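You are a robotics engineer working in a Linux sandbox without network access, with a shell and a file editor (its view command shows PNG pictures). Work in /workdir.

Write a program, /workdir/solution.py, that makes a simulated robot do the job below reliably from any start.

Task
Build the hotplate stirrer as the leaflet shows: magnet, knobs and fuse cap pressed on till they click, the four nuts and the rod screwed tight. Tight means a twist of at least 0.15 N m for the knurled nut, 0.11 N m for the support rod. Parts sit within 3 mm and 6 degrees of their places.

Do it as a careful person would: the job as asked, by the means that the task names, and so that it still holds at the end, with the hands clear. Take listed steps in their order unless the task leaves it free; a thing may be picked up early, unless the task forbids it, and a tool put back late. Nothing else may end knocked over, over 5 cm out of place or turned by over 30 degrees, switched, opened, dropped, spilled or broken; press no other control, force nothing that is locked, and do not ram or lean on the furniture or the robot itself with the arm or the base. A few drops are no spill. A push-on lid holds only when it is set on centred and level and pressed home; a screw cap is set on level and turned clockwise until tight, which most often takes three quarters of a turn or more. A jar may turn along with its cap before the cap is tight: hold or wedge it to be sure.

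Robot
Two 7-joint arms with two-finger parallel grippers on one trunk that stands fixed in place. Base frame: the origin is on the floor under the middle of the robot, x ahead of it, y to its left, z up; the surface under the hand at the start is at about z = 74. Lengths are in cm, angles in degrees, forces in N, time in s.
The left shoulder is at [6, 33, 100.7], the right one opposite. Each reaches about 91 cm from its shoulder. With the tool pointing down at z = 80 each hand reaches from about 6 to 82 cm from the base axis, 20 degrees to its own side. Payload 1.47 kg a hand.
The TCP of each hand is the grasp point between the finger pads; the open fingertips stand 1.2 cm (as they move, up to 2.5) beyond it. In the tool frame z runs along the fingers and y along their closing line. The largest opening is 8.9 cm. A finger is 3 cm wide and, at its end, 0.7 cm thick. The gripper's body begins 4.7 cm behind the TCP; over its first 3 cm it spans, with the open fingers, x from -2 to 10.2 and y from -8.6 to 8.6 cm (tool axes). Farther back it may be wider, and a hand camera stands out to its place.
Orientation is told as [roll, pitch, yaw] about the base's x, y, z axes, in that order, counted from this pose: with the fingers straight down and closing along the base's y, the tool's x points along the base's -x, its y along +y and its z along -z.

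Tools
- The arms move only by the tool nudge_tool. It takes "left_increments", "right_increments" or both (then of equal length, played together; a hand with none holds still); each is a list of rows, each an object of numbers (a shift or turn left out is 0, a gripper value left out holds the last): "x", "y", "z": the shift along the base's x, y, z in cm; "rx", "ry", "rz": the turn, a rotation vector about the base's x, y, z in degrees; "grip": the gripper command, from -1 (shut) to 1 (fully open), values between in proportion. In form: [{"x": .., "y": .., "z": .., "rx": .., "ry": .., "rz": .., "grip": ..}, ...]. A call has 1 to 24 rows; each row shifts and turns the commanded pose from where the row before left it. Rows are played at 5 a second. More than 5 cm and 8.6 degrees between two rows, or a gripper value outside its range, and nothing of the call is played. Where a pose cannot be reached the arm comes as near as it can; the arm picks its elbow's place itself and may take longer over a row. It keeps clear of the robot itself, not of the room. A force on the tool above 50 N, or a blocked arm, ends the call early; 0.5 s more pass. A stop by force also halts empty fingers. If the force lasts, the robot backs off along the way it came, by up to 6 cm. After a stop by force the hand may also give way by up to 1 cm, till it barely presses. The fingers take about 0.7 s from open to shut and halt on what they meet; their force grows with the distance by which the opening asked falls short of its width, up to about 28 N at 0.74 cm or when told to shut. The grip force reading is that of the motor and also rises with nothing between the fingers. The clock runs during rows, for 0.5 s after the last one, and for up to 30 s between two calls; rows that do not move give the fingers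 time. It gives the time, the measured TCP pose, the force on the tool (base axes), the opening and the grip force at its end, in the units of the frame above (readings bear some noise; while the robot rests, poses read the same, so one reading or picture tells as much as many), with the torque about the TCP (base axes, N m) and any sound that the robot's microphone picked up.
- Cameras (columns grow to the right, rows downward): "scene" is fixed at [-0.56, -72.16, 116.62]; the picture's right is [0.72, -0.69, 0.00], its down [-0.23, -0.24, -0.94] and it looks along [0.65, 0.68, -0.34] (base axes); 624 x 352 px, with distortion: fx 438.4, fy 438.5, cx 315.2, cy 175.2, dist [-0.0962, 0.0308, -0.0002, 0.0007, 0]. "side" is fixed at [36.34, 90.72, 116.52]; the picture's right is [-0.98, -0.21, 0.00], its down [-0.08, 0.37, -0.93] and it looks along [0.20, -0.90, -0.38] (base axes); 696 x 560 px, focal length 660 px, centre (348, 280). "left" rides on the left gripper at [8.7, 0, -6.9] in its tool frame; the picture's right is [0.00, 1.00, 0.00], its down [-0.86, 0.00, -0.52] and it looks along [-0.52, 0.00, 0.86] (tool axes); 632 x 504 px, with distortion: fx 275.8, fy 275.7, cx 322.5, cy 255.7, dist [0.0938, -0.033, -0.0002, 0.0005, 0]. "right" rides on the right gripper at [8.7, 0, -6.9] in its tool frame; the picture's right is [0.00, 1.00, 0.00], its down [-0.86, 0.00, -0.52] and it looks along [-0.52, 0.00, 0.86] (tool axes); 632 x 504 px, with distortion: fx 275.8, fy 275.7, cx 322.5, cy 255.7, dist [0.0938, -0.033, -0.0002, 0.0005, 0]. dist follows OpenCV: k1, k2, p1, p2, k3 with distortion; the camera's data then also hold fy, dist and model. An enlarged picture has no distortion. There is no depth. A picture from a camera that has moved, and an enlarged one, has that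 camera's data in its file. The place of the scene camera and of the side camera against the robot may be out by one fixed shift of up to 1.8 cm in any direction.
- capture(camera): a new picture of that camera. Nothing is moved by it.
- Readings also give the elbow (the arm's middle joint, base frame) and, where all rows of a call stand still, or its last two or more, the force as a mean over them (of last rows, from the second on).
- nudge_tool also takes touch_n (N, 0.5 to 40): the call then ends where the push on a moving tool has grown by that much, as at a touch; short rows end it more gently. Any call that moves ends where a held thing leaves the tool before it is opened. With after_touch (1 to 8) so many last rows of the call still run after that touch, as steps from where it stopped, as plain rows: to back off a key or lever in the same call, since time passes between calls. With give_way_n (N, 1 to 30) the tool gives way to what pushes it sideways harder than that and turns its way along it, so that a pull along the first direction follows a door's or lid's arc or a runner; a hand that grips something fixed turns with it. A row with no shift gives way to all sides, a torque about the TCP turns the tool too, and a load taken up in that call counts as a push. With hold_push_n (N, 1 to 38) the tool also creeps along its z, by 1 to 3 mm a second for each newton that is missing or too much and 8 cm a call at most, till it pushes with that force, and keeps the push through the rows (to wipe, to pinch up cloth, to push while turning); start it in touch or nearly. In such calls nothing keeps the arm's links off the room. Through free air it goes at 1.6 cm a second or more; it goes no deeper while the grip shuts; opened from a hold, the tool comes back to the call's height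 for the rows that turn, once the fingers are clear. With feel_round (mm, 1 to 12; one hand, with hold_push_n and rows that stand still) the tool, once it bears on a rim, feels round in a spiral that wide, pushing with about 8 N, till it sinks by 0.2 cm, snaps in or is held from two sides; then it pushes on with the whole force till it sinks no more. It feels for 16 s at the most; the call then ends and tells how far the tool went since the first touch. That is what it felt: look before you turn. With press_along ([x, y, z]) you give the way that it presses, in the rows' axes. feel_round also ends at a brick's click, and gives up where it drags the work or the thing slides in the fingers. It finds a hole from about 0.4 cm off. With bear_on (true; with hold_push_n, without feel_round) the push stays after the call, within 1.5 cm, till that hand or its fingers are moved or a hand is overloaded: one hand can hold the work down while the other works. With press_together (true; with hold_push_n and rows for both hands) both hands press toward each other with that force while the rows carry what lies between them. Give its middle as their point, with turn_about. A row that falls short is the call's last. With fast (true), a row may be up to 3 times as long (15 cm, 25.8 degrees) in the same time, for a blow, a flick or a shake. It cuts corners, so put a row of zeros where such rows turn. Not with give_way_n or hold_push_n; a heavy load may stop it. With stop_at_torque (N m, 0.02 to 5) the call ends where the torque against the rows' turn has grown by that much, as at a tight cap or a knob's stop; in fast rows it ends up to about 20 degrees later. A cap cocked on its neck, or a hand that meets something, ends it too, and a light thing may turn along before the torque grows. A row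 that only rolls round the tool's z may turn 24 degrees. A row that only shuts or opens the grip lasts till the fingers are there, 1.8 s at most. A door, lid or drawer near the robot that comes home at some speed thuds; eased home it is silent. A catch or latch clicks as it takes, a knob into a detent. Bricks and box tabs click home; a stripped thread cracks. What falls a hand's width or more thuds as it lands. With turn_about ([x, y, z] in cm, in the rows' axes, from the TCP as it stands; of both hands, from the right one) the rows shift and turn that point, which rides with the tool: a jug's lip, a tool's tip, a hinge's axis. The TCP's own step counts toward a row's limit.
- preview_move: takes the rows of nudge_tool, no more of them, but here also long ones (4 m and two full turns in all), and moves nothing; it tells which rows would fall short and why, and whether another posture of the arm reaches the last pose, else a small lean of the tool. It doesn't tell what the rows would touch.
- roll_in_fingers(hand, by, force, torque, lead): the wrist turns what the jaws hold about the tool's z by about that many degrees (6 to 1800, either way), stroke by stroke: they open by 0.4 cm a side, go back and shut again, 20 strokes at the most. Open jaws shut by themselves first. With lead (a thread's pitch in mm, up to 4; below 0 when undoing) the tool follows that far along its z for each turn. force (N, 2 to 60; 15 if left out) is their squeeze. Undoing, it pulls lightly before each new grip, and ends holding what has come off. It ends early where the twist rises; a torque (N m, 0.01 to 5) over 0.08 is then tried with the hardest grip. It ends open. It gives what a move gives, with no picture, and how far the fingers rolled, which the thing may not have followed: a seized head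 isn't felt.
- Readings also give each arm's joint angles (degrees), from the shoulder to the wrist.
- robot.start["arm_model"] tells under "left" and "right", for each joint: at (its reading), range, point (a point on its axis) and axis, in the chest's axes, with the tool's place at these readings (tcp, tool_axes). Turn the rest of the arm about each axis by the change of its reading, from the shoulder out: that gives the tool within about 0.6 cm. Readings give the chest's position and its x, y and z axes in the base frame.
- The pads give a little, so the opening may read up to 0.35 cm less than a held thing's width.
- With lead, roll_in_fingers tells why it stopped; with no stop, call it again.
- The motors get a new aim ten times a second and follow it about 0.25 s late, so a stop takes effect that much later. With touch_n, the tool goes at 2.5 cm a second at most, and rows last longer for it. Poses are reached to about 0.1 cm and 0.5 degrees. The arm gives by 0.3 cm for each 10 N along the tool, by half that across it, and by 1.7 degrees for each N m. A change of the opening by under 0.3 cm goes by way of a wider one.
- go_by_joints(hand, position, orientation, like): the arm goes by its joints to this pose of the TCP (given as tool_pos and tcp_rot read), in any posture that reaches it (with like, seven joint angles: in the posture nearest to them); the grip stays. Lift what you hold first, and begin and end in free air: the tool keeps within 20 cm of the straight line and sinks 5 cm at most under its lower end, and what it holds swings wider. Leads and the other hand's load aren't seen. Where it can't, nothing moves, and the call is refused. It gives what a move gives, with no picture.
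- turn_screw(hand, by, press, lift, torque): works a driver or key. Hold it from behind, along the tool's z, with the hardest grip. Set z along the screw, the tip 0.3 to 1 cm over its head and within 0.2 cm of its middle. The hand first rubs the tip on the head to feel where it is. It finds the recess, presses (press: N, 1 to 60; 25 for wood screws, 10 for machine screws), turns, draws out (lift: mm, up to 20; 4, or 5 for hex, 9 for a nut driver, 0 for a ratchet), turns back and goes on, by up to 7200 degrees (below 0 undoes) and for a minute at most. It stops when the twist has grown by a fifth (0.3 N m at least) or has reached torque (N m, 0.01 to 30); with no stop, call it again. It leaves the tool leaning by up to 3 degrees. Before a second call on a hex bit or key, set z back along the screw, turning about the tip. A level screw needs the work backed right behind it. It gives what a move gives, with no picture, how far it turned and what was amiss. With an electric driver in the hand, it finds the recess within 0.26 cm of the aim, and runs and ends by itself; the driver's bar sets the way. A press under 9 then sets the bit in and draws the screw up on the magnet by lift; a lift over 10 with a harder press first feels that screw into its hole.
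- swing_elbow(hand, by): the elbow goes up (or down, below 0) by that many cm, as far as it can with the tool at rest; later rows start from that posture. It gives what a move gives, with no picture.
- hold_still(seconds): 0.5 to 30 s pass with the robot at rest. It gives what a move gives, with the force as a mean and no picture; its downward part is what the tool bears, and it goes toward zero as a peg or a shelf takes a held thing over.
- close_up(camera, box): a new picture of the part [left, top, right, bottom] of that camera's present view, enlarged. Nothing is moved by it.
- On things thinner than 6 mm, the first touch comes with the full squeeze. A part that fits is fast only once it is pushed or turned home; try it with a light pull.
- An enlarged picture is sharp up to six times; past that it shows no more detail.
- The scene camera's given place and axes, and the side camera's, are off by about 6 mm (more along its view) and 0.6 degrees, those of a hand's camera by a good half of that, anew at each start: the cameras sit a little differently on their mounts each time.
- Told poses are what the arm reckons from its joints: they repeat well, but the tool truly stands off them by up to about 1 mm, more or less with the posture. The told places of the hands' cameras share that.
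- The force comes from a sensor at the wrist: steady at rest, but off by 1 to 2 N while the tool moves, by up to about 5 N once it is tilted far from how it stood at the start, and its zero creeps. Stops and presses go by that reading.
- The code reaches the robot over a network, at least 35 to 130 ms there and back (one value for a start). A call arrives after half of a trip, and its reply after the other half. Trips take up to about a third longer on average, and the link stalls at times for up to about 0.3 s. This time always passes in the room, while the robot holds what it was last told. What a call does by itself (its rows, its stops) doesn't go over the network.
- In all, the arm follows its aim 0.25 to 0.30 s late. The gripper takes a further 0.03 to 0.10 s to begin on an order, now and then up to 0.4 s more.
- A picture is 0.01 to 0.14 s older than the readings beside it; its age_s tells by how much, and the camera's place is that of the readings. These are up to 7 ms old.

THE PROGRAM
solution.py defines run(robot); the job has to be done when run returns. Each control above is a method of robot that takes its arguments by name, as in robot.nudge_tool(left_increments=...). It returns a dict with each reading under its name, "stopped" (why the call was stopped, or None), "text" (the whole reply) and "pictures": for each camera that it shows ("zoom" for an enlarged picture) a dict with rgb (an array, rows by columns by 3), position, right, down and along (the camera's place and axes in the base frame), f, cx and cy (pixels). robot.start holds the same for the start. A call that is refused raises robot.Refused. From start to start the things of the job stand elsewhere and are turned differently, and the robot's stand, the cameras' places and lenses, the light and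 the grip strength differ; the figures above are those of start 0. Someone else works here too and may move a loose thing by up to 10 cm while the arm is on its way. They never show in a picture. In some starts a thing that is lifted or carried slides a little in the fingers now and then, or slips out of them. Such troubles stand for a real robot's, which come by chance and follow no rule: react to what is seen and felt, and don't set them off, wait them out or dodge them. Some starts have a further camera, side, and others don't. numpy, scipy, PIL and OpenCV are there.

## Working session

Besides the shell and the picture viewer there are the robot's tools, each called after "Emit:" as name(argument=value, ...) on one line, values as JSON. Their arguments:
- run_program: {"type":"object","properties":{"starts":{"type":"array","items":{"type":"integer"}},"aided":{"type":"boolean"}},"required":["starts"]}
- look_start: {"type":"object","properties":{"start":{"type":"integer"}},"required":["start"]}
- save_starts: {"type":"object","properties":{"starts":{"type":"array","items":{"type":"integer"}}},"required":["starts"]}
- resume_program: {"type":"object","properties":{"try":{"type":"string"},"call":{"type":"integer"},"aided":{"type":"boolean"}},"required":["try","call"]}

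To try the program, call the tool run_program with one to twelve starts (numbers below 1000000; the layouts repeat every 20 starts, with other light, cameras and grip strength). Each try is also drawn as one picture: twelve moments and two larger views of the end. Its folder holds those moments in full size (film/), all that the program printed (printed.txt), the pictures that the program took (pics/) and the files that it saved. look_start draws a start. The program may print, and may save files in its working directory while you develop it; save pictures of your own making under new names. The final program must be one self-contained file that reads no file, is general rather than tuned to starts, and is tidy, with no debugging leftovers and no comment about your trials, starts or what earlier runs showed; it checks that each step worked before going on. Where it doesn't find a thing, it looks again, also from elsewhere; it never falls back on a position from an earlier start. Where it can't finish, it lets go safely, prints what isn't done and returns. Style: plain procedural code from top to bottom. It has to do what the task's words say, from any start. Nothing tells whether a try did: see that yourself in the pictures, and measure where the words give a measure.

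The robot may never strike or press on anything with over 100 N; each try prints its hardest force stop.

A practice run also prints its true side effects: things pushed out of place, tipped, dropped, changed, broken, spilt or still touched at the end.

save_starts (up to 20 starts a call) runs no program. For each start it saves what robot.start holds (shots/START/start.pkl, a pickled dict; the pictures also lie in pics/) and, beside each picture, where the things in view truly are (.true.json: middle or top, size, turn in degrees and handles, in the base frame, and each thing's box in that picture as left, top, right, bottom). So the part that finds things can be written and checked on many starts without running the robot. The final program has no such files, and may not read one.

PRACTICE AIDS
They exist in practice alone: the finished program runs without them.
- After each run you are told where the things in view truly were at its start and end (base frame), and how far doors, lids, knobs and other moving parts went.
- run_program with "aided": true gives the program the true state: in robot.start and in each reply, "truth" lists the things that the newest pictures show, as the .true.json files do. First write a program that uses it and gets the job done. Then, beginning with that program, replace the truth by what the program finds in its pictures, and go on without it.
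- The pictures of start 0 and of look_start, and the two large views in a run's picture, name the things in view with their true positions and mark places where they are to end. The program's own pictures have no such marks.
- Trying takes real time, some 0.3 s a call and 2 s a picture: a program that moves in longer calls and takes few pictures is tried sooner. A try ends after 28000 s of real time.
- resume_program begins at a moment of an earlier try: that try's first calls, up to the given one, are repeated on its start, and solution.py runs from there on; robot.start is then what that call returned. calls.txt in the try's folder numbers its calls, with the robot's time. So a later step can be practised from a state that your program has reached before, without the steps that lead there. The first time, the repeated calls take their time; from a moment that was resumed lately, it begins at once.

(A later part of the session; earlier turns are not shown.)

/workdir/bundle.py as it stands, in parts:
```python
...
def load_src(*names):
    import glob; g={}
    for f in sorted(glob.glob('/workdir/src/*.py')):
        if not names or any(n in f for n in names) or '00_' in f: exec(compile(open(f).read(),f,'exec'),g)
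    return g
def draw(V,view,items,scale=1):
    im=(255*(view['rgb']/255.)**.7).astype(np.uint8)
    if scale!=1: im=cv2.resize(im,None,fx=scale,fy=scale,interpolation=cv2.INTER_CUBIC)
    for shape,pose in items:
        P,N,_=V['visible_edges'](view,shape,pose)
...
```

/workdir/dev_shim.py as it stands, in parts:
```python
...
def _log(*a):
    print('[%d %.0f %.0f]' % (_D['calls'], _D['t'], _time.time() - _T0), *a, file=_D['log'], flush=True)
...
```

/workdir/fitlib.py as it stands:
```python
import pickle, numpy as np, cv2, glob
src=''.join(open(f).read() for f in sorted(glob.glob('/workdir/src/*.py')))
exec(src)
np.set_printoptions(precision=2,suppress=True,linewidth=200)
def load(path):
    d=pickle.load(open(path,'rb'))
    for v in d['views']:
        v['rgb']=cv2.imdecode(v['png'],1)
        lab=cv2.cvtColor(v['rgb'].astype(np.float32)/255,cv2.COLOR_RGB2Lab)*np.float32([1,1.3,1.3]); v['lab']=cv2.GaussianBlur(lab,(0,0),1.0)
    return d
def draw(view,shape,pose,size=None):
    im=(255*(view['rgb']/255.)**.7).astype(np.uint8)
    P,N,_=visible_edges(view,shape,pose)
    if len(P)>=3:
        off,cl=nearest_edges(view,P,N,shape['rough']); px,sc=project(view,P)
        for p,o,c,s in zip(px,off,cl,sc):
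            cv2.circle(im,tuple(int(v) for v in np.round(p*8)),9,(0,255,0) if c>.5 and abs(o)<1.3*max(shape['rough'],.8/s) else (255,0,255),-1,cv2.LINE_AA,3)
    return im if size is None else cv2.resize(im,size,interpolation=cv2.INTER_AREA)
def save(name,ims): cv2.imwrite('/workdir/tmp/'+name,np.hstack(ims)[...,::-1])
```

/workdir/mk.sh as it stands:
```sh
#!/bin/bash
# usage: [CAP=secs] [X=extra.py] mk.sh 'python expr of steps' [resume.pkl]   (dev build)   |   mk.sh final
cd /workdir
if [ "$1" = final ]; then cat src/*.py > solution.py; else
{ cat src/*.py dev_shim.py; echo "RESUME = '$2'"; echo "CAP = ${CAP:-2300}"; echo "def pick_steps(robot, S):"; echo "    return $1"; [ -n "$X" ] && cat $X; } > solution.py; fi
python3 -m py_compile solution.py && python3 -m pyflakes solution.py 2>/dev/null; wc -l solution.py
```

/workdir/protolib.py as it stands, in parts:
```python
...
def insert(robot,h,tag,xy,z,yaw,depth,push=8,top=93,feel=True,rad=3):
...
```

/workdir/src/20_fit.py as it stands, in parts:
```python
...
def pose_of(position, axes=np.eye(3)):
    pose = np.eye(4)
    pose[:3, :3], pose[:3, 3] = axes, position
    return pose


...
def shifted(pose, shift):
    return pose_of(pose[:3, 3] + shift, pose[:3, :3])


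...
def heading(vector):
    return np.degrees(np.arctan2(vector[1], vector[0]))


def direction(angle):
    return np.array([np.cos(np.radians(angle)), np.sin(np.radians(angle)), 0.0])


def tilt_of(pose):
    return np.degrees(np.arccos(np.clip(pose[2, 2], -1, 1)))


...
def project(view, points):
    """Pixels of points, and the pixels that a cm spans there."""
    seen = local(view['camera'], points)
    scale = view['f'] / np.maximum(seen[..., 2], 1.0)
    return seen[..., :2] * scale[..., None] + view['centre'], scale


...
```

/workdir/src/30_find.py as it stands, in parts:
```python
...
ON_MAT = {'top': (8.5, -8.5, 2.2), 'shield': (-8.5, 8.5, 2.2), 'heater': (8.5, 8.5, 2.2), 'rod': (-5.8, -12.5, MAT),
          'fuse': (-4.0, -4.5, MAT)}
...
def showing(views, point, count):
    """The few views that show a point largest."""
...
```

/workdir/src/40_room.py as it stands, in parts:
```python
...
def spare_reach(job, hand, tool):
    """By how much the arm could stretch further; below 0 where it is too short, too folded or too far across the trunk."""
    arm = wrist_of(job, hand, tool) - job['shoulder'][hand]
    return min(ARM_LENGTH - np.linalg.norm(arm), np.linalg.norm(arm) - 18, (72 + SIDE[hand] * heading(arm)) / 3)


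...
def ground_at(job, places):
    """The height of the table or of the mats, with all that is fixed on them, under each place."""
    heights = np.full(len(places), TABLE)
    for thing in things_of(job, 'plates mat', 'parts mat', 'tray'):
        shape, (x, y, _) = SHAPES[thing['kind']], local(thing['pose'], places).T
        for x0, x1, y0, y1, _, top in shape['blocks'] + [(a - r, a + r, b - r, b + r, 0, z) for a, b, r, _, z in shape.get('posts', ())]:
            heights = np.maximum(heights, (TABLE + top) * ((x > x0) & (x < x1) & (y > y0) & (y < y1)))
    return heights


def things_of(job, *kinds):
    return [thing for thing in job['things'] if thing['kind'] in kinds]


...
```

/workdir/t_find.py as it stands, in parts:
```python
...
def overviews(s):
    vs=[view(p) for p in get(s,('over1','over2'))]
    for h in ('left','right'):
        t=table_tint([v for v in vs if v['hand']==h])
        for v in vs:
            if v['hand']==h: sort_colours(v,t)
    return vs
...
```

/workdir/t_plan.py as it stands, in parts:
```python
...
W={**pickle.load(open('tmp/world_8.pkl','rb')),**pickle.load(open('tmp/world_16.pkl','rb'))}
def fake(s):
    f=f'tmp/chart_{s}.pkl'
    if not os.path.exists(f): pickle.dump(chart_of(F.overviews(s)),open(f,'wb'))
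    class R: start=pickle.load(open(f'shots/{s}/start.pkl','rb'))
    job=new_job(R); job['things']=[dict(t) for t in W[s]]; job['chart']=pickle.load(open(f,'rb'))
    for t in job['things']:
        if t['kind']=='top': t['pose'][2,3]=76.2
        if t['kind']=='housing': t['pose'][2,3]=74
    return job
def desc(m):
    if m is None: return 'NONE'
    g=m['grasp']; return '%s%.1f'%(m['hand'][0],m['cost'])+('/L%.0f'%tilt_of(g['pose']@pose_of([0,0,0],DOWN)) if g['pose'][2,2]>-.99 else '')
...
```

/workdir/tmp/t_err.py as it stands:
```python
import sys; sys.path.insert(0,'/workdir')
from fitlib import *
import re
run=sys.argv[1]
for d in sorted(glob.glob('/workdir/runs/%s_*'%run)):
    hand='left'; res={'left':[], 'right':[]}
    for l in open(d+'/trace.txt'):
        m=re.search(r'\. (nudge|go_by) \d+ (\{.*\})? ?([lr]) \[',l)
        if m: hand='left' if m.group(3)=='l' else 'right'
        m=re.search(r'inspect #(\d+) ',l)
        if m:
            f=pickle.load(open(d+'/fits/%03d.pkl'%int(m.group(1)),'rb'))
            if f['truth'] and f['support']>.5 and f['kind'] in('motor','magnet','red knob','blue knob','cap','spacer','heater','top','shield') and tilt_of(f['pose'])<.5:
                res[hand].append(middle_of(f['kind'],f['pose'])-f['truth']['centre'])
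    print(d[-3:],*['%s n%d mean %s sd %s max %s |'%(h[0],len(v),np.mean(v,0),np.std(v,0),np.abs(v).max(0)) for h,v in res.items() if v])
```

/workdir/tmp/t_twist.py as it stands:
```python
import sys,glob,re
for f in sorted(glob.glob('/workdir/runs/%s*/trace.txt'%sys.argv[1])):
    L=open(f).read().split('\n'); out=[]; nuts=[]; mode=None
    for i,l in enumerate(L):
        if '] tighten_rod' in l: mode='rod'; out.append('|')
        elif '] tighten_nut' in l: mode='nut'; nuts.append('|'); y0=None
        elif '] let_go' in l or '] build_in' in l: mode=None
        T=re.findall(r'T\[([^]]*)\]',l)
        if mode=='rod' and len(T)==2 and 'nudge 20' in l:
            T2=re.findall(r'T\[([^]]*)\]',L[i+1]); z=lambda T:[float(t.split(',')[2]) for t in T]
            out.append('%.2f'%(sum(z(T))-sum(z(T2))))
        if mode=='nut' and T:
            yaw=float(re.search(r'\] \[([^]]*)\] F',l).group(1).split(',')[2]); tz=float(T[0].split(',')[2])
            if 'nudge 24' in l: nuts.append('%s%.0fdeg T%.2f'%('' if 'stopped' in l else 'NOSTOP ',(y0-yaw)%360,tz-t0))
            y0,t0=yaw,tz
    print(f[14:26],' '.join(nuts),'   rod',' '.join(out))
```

```bash
cd /workdir; python3 - <<'E'
s=open('t_plan.py').read()
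s=s.replace("""def fake(s):
""","""import glob
def fake(s):
    if s not in W:
        job=pickle.load(open(sorted(glob.glob('runs/024_start%d/job_*'%(120+s)))[1],'rb'))
        for t in job['things']:
            if t.pop('seat',None) is not None: t['pose']=things_of(job,'plates mat')[0]['pose']@pose_of(ON_MAT[t['kind']])
        return job
""")
s=s.replace("""        if t['kind']=='housing': t['pose'][2,3]=74
""","""        if t['kind']=='housing': t['pose'][2,3]=74
        if t['kind'] in ('magnet','motor','nut','cap','spacer','red knob','blue knob') and tilt_of(t['pose'])<1: t['pose'][2,3]=ground_at(job,t['pose'][None,:3,3])[0]
        if t['kind']=='rod': t['pose'][2,3]=74.6
""")
open('t_plan.py','w').write(s)
E
(python3 t_plan.py 1 3 4 5 6 7 8 > tmp/p1.txt 2>&1 & python3 t_plan.py 9 10 11 13 14 15 16 > tmp/p2.txt 2>&1; wait); cat tmp/p1.txt tmp/p2.txt | sed -E 's/\((15, 339|339, 15)\)//g; s/ help.*//' | cut -c1-500
```

```text
start 1 housing [63.  8.] -> [-12.   -1.5] ['blue knob', 'nut'] 1.3s aside l1.1 [41.5 18.5 74. ] aside l1.2 [61.  -9.5 74.6] drag l0.3
fuse:l0.1 boar:r1.4 moto:r1.7/L15 cap:l0.8 pane:r1.3 magn:NONE>r5.9/L35>r0.4 red :l1.3 blue:l1.1 shie:l0.3 spac:r0.6 spac:l0.2 spac:r0.9 spac:r1.9/L15 heat:l0.3 nut:r0.8 nut:r0.4 nut:l0.6 nut:r0.4 top:l lean8 spare8.0 w176-198 r lean34 spare3.7 w208-219 aside-2 rod:l0.9
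start 3 housing [41.5 13.4] -> [0. 0.] [] 0.2s drag l0.0
fuse:l0.0 boar:l1.3 moto:r1.5 cap:l0.1 pane:r2.4 magn:l0.8 red :l0.7 blue:l0.2 shie:l0.2 spac:l1.1 spac:r1.8/L15 spac:l0.0 spac:l0.8/L15 heat:l0.3 nut:l0.6(285, 15) nut:r1.5 nut:l1.1 nut:l1.3 top:l lean0 spare15.5 w173-202 r lean36 spare4.7 w197-213 aside-2 rod:l0.9 NOCOLLAR 
start 4 housing [45.9 -3.1] -> [-3.  -0.5] [] 1.1s drag r1.0
fuse:l0.1 boar:r1.3 moto:r0.5 cap:r1.3 pane:r1.9 magn:r0.5 red :r1.5 blue:NONE>r3.9/L15>r1.0[4s] shie:l0.3 spac:r1.8/L15 spac:r1.4 spac:r0.9 spac:r0.5 heat:l0.5 nut:NONE>r2.9/L15>r0.9 nut:r1.7 nut:NONE>r5.3/L15>r0.9(159, 339)[15s] nut:r0.5 top:l lean8 spare12.4 w187-216 r lean8 spare9.0 w200-218 aside-2 rod:l0.8
start 5 housing [49.6  2.7] -> [0. 0.] [] 0.4s drag l0.2
fuse:l0.0 boar:r1.5 moto:l0.4 cap:l0.0 pane:r2.3 magn:r0.4 red :r1.2 blue:r0.6 shie:l0.2 spac:r0.6 spac:r0.4 spac:r0.8 spac:r0.4 heat:l0.2 nut:r1.2(123, 339) nut:r1.2 nut:l0.2 nut:r0.4 top:l lean0 spare7.6 w184-214 r lean21 spare4.4 w196-219 aside-2 rod:l0.9
start 6 housing [61.1  7.7] -> [-10.   -1.5] ['nut', 'nut'] 1.2s aside l1.3 [59.  -9.5 74.6] aside l1.1 [53.5 -7.  74.6] drag l0.1
fuse:l0.0 boar:r1.2 moto:r0.5 cap:l0.0 pane:r4.5/L15 magn:r0.6 red :r1.2 blue:r1.0 shie:l0.2 spac:l0.3 spac:r0.4 spac:NONE>NONE>NONE>NONE>[169s] spac:r0.4 heat:l0.2 nut:l0.0 nut:r1.2 nut:l0.0 nut:l0.0 top:l lean8 spare6.7 w176-200 r lean43 spare3.6 w206-223 aside-2 rod:l0.8
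start 7 housing [67.3 -7.4] -> [-12.   -3.5] ['nut', 'cap', 'spacer'] 1.2s aside r2.9 [ 64.5 -24.5  74.6] aside r0.8 [ 56.5 -25.5  74.6] aside r0.9 [ 56.5 -31.5  74.6] drag r0.8
fuse:r1.5/L15 boar:r1.4 moto:r1.9/L15 cap:r0.5 pane:MISSING magn:r0.5 red :r1.3 blue:r0.5 shie:l0.4 spac:r0.7 spac:r0.5 spac:r1.7/L15 spac:r4.1/L35[3s] heat:l0.4 nut:NONE>r3.1/L15>r0.5[3s] nut:r0.5 nut:r0.6 nut:r0.8 top:l lean16 spare3.9 w187-212 r lean21 spare5.5 w189-208 aside0 rod:r2.6
start 8 housing [57.9  2.6] -> [-2.  1.] [] 0.3s drag l0.3
fuse:l1.1/L15 boar:r0.8 moto:r0.5 cap:l1.9 pane:r5.1/L35 magn:NONE>r2.4/L15>r0.5 red :NONE>r5.5/L35>r1.1 blue:r0.8 shie:l0.3 spac:l0.9 spac:r0.5 spac:r1.7/L15 spac:MISSING heat:l0.3 nut:NONE>r3.0>l0.8(285, 15)[3s] nut:r0.5 nut:r0.6(186, 339) nut:r0.7 top:l lean10 spare8.4 w184-212 r lean40 spare3.3 w176-197 aside-2 rod:l1.4
start 9 housing [49.2  2.1] -> [0. 0.] [] 0.4s drag l0.0
fuse:l0.0 boar:r1.2 moto:r1.6/L15 cap:NONE>l1.3>l0.1[3s] pane:r0.9 magn:NONE>r2.3/L15>r0.4 red :l0.7 blue:r0.7 shie:l0.2 spac:r0.4 spac:r0.4 spac:r0.8 spac:r0.4 heat:l0.2 nut:r1.2(123, 339) nut:r1.2 nut:l0.8(258, 15) nut:NONE>r2.1/L15>r0.4 top:l lean0 spare7.4 w188-212 r lean21 spare4.5 w199-215 aside-2 rod:l0.9
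start 10 housing [54.7 -8.1] -> [-8.  -1.5] ['red knob', 'spacer'] 0.7s aside r1.1 [ 43.  -31.5  74.6] aside l0.7 [43.   6.5 74.6] drag r0.8
fuse:r0.9 boar:r0.8 moto:r1.0 cap:l1.6 pane:r3.6/L15 magn:r0.5 red :r0.9 blue:r0.9 shie:l0.4 spac:l0.1 spac:r0.7 spac:r0.5 spac:r0.5 heat:l0.7 nut:r1.0 nut:r0.5 nut:r0.5 nut:r1.3 top:l lean8 spare4.4 w191-220 r lean8 spare4.8 w190-210 aside-2 rod:l0.9
start 11 housing [53.3  8. ] -> [-9.  -1.5] ['blue knob'] 1.0s aside l1.1 [58.  -9.  74.6] drag l0.4
fuse:l0.0 boar:r1.8 moto:r0.7 cap:l0.1 pane:r1.6 magn:r1.4 red :l1.7 blue:l0.8 shie:l0.3 spac:r2.1 spac:r0.4 spac:r1.2 spac:r0.7 heat:l0.3 nut:r0.8 nut:r0.4 nut:l0.4 nut:NONE>NONE>NONE>NONE>[13s] top:l lean8 spare16.4 w175-208 r lean16 spare2.7 w202-221 aside-2 rod:l0.9
start 13 housing [62.1 -2.4] -> [-6. -1.] [] 0.7s drag r0.9
fuse:l0.1 boar:r1.3 moto:r6.1/L35>l3.8/L35>l0.2[10s] cap:NONE>l2.0/L15>l1.2[4s] pane:r2.4 magn:r0.6 red :r0.9 blue:r1.1 shie:l0.4 spac:r0.5 spac:r1.3 spac:r2.0/L15 spac:MISSING heat:l0.4 nut:r0.5 nut:r0.5 nut:r0.4 nut:r0.5(150, 339) top:l lean8 spare4.5 w188-215 r lean31 spare4.1 w191-211 aside-2 rod:l1.4
start 14 housing [53.5 -2.7] -> [-4.  -0.5] [] 0.9s drag l0.6
fuse:l0.4 boar:r0.8 moto:r0.7 cap:l1.2 pane:r1.6 magn:r0.5 red :r1.2 blue:r1.9 shie:l0.3 spac:r0.5 spac:r0.7 spac:r0.5 spac:l1.6/L15 heat:l0.3 nut:NONE>r2.2>r0.5[3s] nut:r0.7 nut:r0.5(168, 339) nut:NONE>r7.3/L35>r0.5[5s] top:l lean0 spare5.9 w189-213 r lean8 spare2.4 w198-215 aside-2 rod:l0.9
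start 15 housing [61.9  2.8] -> [-11.   -0.5] ['magnet', 'cap', 'spacer'] 1.1s aside r1.0 [ 60.5 -20.5  74.6] aside l0.7 [46.5 16.5 74.6] aside l0.8 [41.  13.5 74. ] drag l0.3
fuse:l0.1 boar:r1.7 moto:r0.5 cap:l0.1 pane:r4.3/L15 magn:r0.5 red :l1.1 blue:r1.6 shie:l0.3 spac:l0.3 spac:r0.6 spac:r0.7 spac:r1.0 heat:l0.3 nut:r0.8(132, 339) nut:r0.5 nut:r0.7 nut:NONE>r7.3/L35>r0.4[4s] top:l lean0 spare7.8 w185-206 r lean25 spare4.4 w200-212 aside-2 rod:l0.9
start 16 housing [60.4  3.5] -> [-9.  -2.5] ['nut'] 1.0s aside r0.8 [ 47.5 -13.5  74.6] drag l0.3
fuse:l0.0 boar:r1.4 moto:r5.0/L35[6s] cap:l0.3 pane:r1.0 magn:r0.5 red :r1.2 blue:NONE>r6.1/L45>r0.7 shie:l0.3 spac:r0.5 spac:r0.5 spac:r0.7 spac:NONE>NONE>NONE>NONE>[8s] heat:l0.3 nut:r0.5 nut:NONE>r2.0>r0.5 nut:r0.7 nut:NONE>NONE>NONE>NONE>[17s] top:l lean8 spare5.2 w181-209 r lean27 spare3.5 w189-208 aside-2 rod:l0.9
```

```bash
cd /workdir; sed -i 's/(72 + SIDE\[hand\]/(75 + SIDE[hand]/' src/40_room.py; cat > tmp/t3.py <<'E'
import sys; sys.path.insert(0,'/workdir')
from t_plan import *
import json
for s in (6,11,16):
    job=fake(s)
    print(s,[(t['kind'],t['pose'][:3,3].round(1).tolist(),round(tilt_of(t['pose']))) for t in job['things'] if t['kind'] in('nut','spacer','leaflet','parts mat')])
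for s in range(20):
    T={}
    for f in glob.glob(f'shots/{s}/pics/*.true.json'):
        d=json.load(open(f)); d=d if isinstance(d,list) else d['things']
        for t in d:
            if 'centre' in t: T[(t['name'],tuple(t['centre']))]=t
    print(s,' '.join('%s%s%s'%(n.split()[-1][:4],list(c),'T%d'%t['tilt'] if t.get('tilt',0)>3 else '') for (n,c),t in T.items() if (n.split()[-1] in('spacer','cap','knob','magnet','motor','board','panel','nut')) and (c[0]>76 or c[0]<30 or t.get('tilt',0)>3)).replace(', ',','))
E
python3 tmp/t3.py
```

```text
6 [('parts mat', [60.1, -21.0, 74.0], 0), ('leaflet', [84.3, 5.3, 74.0], 0), ('nut', [44.2, -20.1, 74.4], 0), ('nut', [43.6, 13.1, 74.6], 0), ('nut', [42.0, 1.9, 74.4], 0), ('nut', [40.7, 21.3, 74.4], 0), ('spacer', [49.3, -8.3, 74.8], 0), ('spacer', [51.6, -23.9, 74.8], 0), ('spacer', [54.0, -32.8, 74.8], 0), ('spacer', [52.1, 7.9, 74.8], 0)]
11 [('parts mat', [49.9, -21.0, 74.0], 0), ('leaflet', [73.4, 11.6, 74.0], 0), ('nut', [53.7, -14.0, 74.6], 0), ('nut', [66.9, -6.3, 74.0], 0), ('nut', [49.1, -22.6, 74.6], 0), ('nut', [44.9, -32.4, 74.6], 0), ('spacer', [59.6, -14.8, 74.6], 0), ('spacer', [37.9, -34.2, 74.6], 0), ('spacer', [34.2, -15.3, 74.6], 0), ('spacer', [31.5, -24.8, 74.0], 0)]
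16 [('parts mat', [59.7, -26.1, 74.0], 0), ('leaflet', [84.5, 7.6, 74.0], 0), ('nut', [63.9, -24.6, 74.6], 0), ('nut', [59.0, -34.6, 74.6], 0), ('nut', [41.3, -5.4, 74.0], 0), ('nut', [65.1, -9.3, 74.0], 0), ('spacer', [42.0, -14.3, 74.0], 0), ('spacer', [44.0, -29.4, 74.6], 0), ('spacer', [41.9, -34.6, 74.0], 0), ('spacer', [82.9, -1.5, 74.0], 0)]
0 
1 spac[77.0,-18.6,74.7]T90 magn[88.3,-30.9,74.5]
2 moto[77.7,-15.2,76.4]T12 knob[42.5,-33.6,75.3]T15 knob[83.8,-31.3,74.9] cap[88.8,27.9,75.0]
3 pane[65.5,-26.4,75.8]T8 spac[32.3,-28.9,74.7]T90
4 boar[44.6,-48.3,76.7]T7 pane[65.0,-37.2,75.5]T6 spac[29.4,-33.1,75.6] spac[62.6,-18.0,74.7]T90 knob[28.1,-22.9,75.4]T23 cap[27.4,-5.8,75.0]
5 boar[53.0,-43.4,76.4]T7 pane[71.9,-32.5,75.5]T10 cap[39.1,24.4,75.3]T22
6 pane[80.9,-27.5,75.1] spac[77.9,7.0,75.0]
7 moto[76.5,-24.5,76.6] boar[67.1,-51.0,76.9]T9 pane[83.4,-45.6,75.2]T4 spac[83.4,-32.2,74.7]T90 spac[78.3,-32.3,75.6] knob[47.9,-43.9,75.3]T20
8 boar[66.8,-41.2,76.9]T8 pane[85.7,-32.3,75.0]T4 spac[77.5,-25.9,75.6] knob[82.6,-16.6,75.2]T15 cap[46.9,27.5,75.0]T89
9 moto[77.1,-25.8,76.1] boar[51.6,-37.4,77.0]T4 magn[72.1,-15.1,75.0]T12
10 pane[76.0,-40.9,75.0]T4 spac[73.2,-29.5,74.7]T90
11 spac[31.6,-24.8,74.7]T90
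12 pane[60.5,-33.7,75.7]T9 spac[29.6,-20.9,75.6] knob[62.5,-20.8,75.3]T15
13 moto[81.3,2.8,76.1] pane[76.6,-38.5,76.1] spac[92.3,-35.4,75.0] spac[80.5,-21.9,75.6]
14 pane[66.0,-42.2,76.1]T8 knob[65.4,-14.0,75.4]T22
15 boar[42.1,-22.0,76.3]T8 pane[80.1,-38.4,75.4]T6 spac[42.0,-10.1,74.7]T90 knob[55.2,-8.8,75.3]T18 knob[42.3,-38.2,75.2]T14
16 moto[77.4,-12.6,76.5]T15 boar[55.6,-42.8,76.5]T6 spac[79.6,-27.1,75.0] knob[90.6,-24.5,74.9]
17 pane[71.8,-44.3,75.6]T9 knob[47.4,-53.3,75.3]T18
18 pane[65.3,-35.1,75.9]T8
19 boar[56.3,-28.5,76.9]T10 spac[78.8,-15.8,75.0] spac[79.3,-43.0,75.0] spac[78.7,-19.6,75.0] knob[84.0,-32.2,74.9] knob[43.1,-16.0,75.4]T22
```

```bash
cd /workdir; cat > tmp/t3.py <<'E'
import sys; sys.path.insert(0,'/workdir')
from t_plan import *
import cv2
ims=[]
for s,pts in ((11,[(66.9,-6.3)]),(16,[(65.1,-9.3),(82.9,-1.5)]),(2,[(88.8,27.9)])):
    vs=F.overviews(s)
    for p in pts:
        p=np.array([*p,74.6]); v=showing(vs,p,1); v=v[0] if v else vs[1]; px=project(v,p)[0].astype(int)
        im=cv2.copyMakeBorder(v['rgb'],100,100,100,100,0)[px[1]:px[1]+200,px[0]:px[0]+200].copy(); cv2.circle(im,(100,100),22,(255,0,255),1); ims.append(cv2.resize(im,(400,400),interpolation=cv2.INTER_CUBIC))
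cv2.imwrite('tmp/a.png',np.hstack(ims)[...,::-1])
E
python3 tmp/t3.py
```

```text
(no output)
```

View /workdir/tmp/a.png

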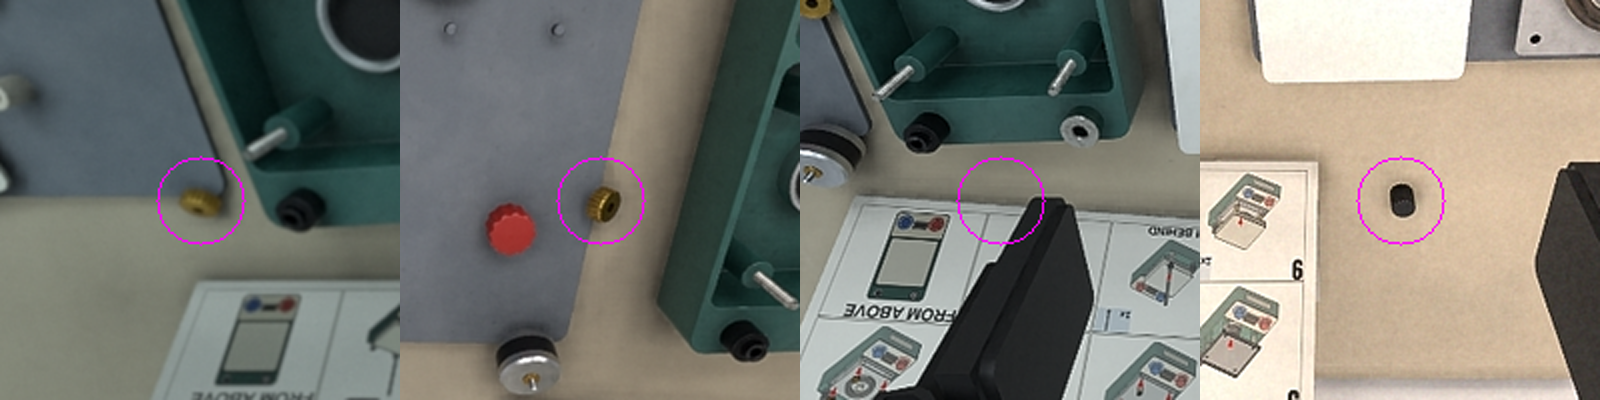

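```bash
cd /workdir
cat > tmp/x_lid.py <<'E'
_lower = lower_plate
def lower_plate(job, plate, seat):
    k = int(abs(job['robot'].start['left_tool_pos'][0]) * 1000 + abs(job['robot'].start['right_tool_pos'][1]) * 100)
    err = [0, 0.2, 0.35][k % 3] * direction(45 * (k // 3 % 8)) * (job['setbacks'] == job.setdefault('_sb', job['setbacks']))
    _log('lower_plate inject', err, 'seat', seat[:3, 3], heading(seat[:3, 0]))
    _lower(job, plate, shifted(seat, err))
_seen = seen_home
def seen_home(job, thing, step):
    out = _seen(job, thing, step)
    if step[0] == 'top': _log('LIDRESULT', out, [(t['name'][-7:], t['centre'], t['yaw'], t['tilt']) for t in _D['truth'] if t['name'] in ('white top plate', 'heater plate', 'hotplate housing')])
    return out
E
CAP=1100 X=tmp/x_lid.py ./mk.sh 'S[8:14]+S[18:19]'
```

```text
1925 solution.py
```

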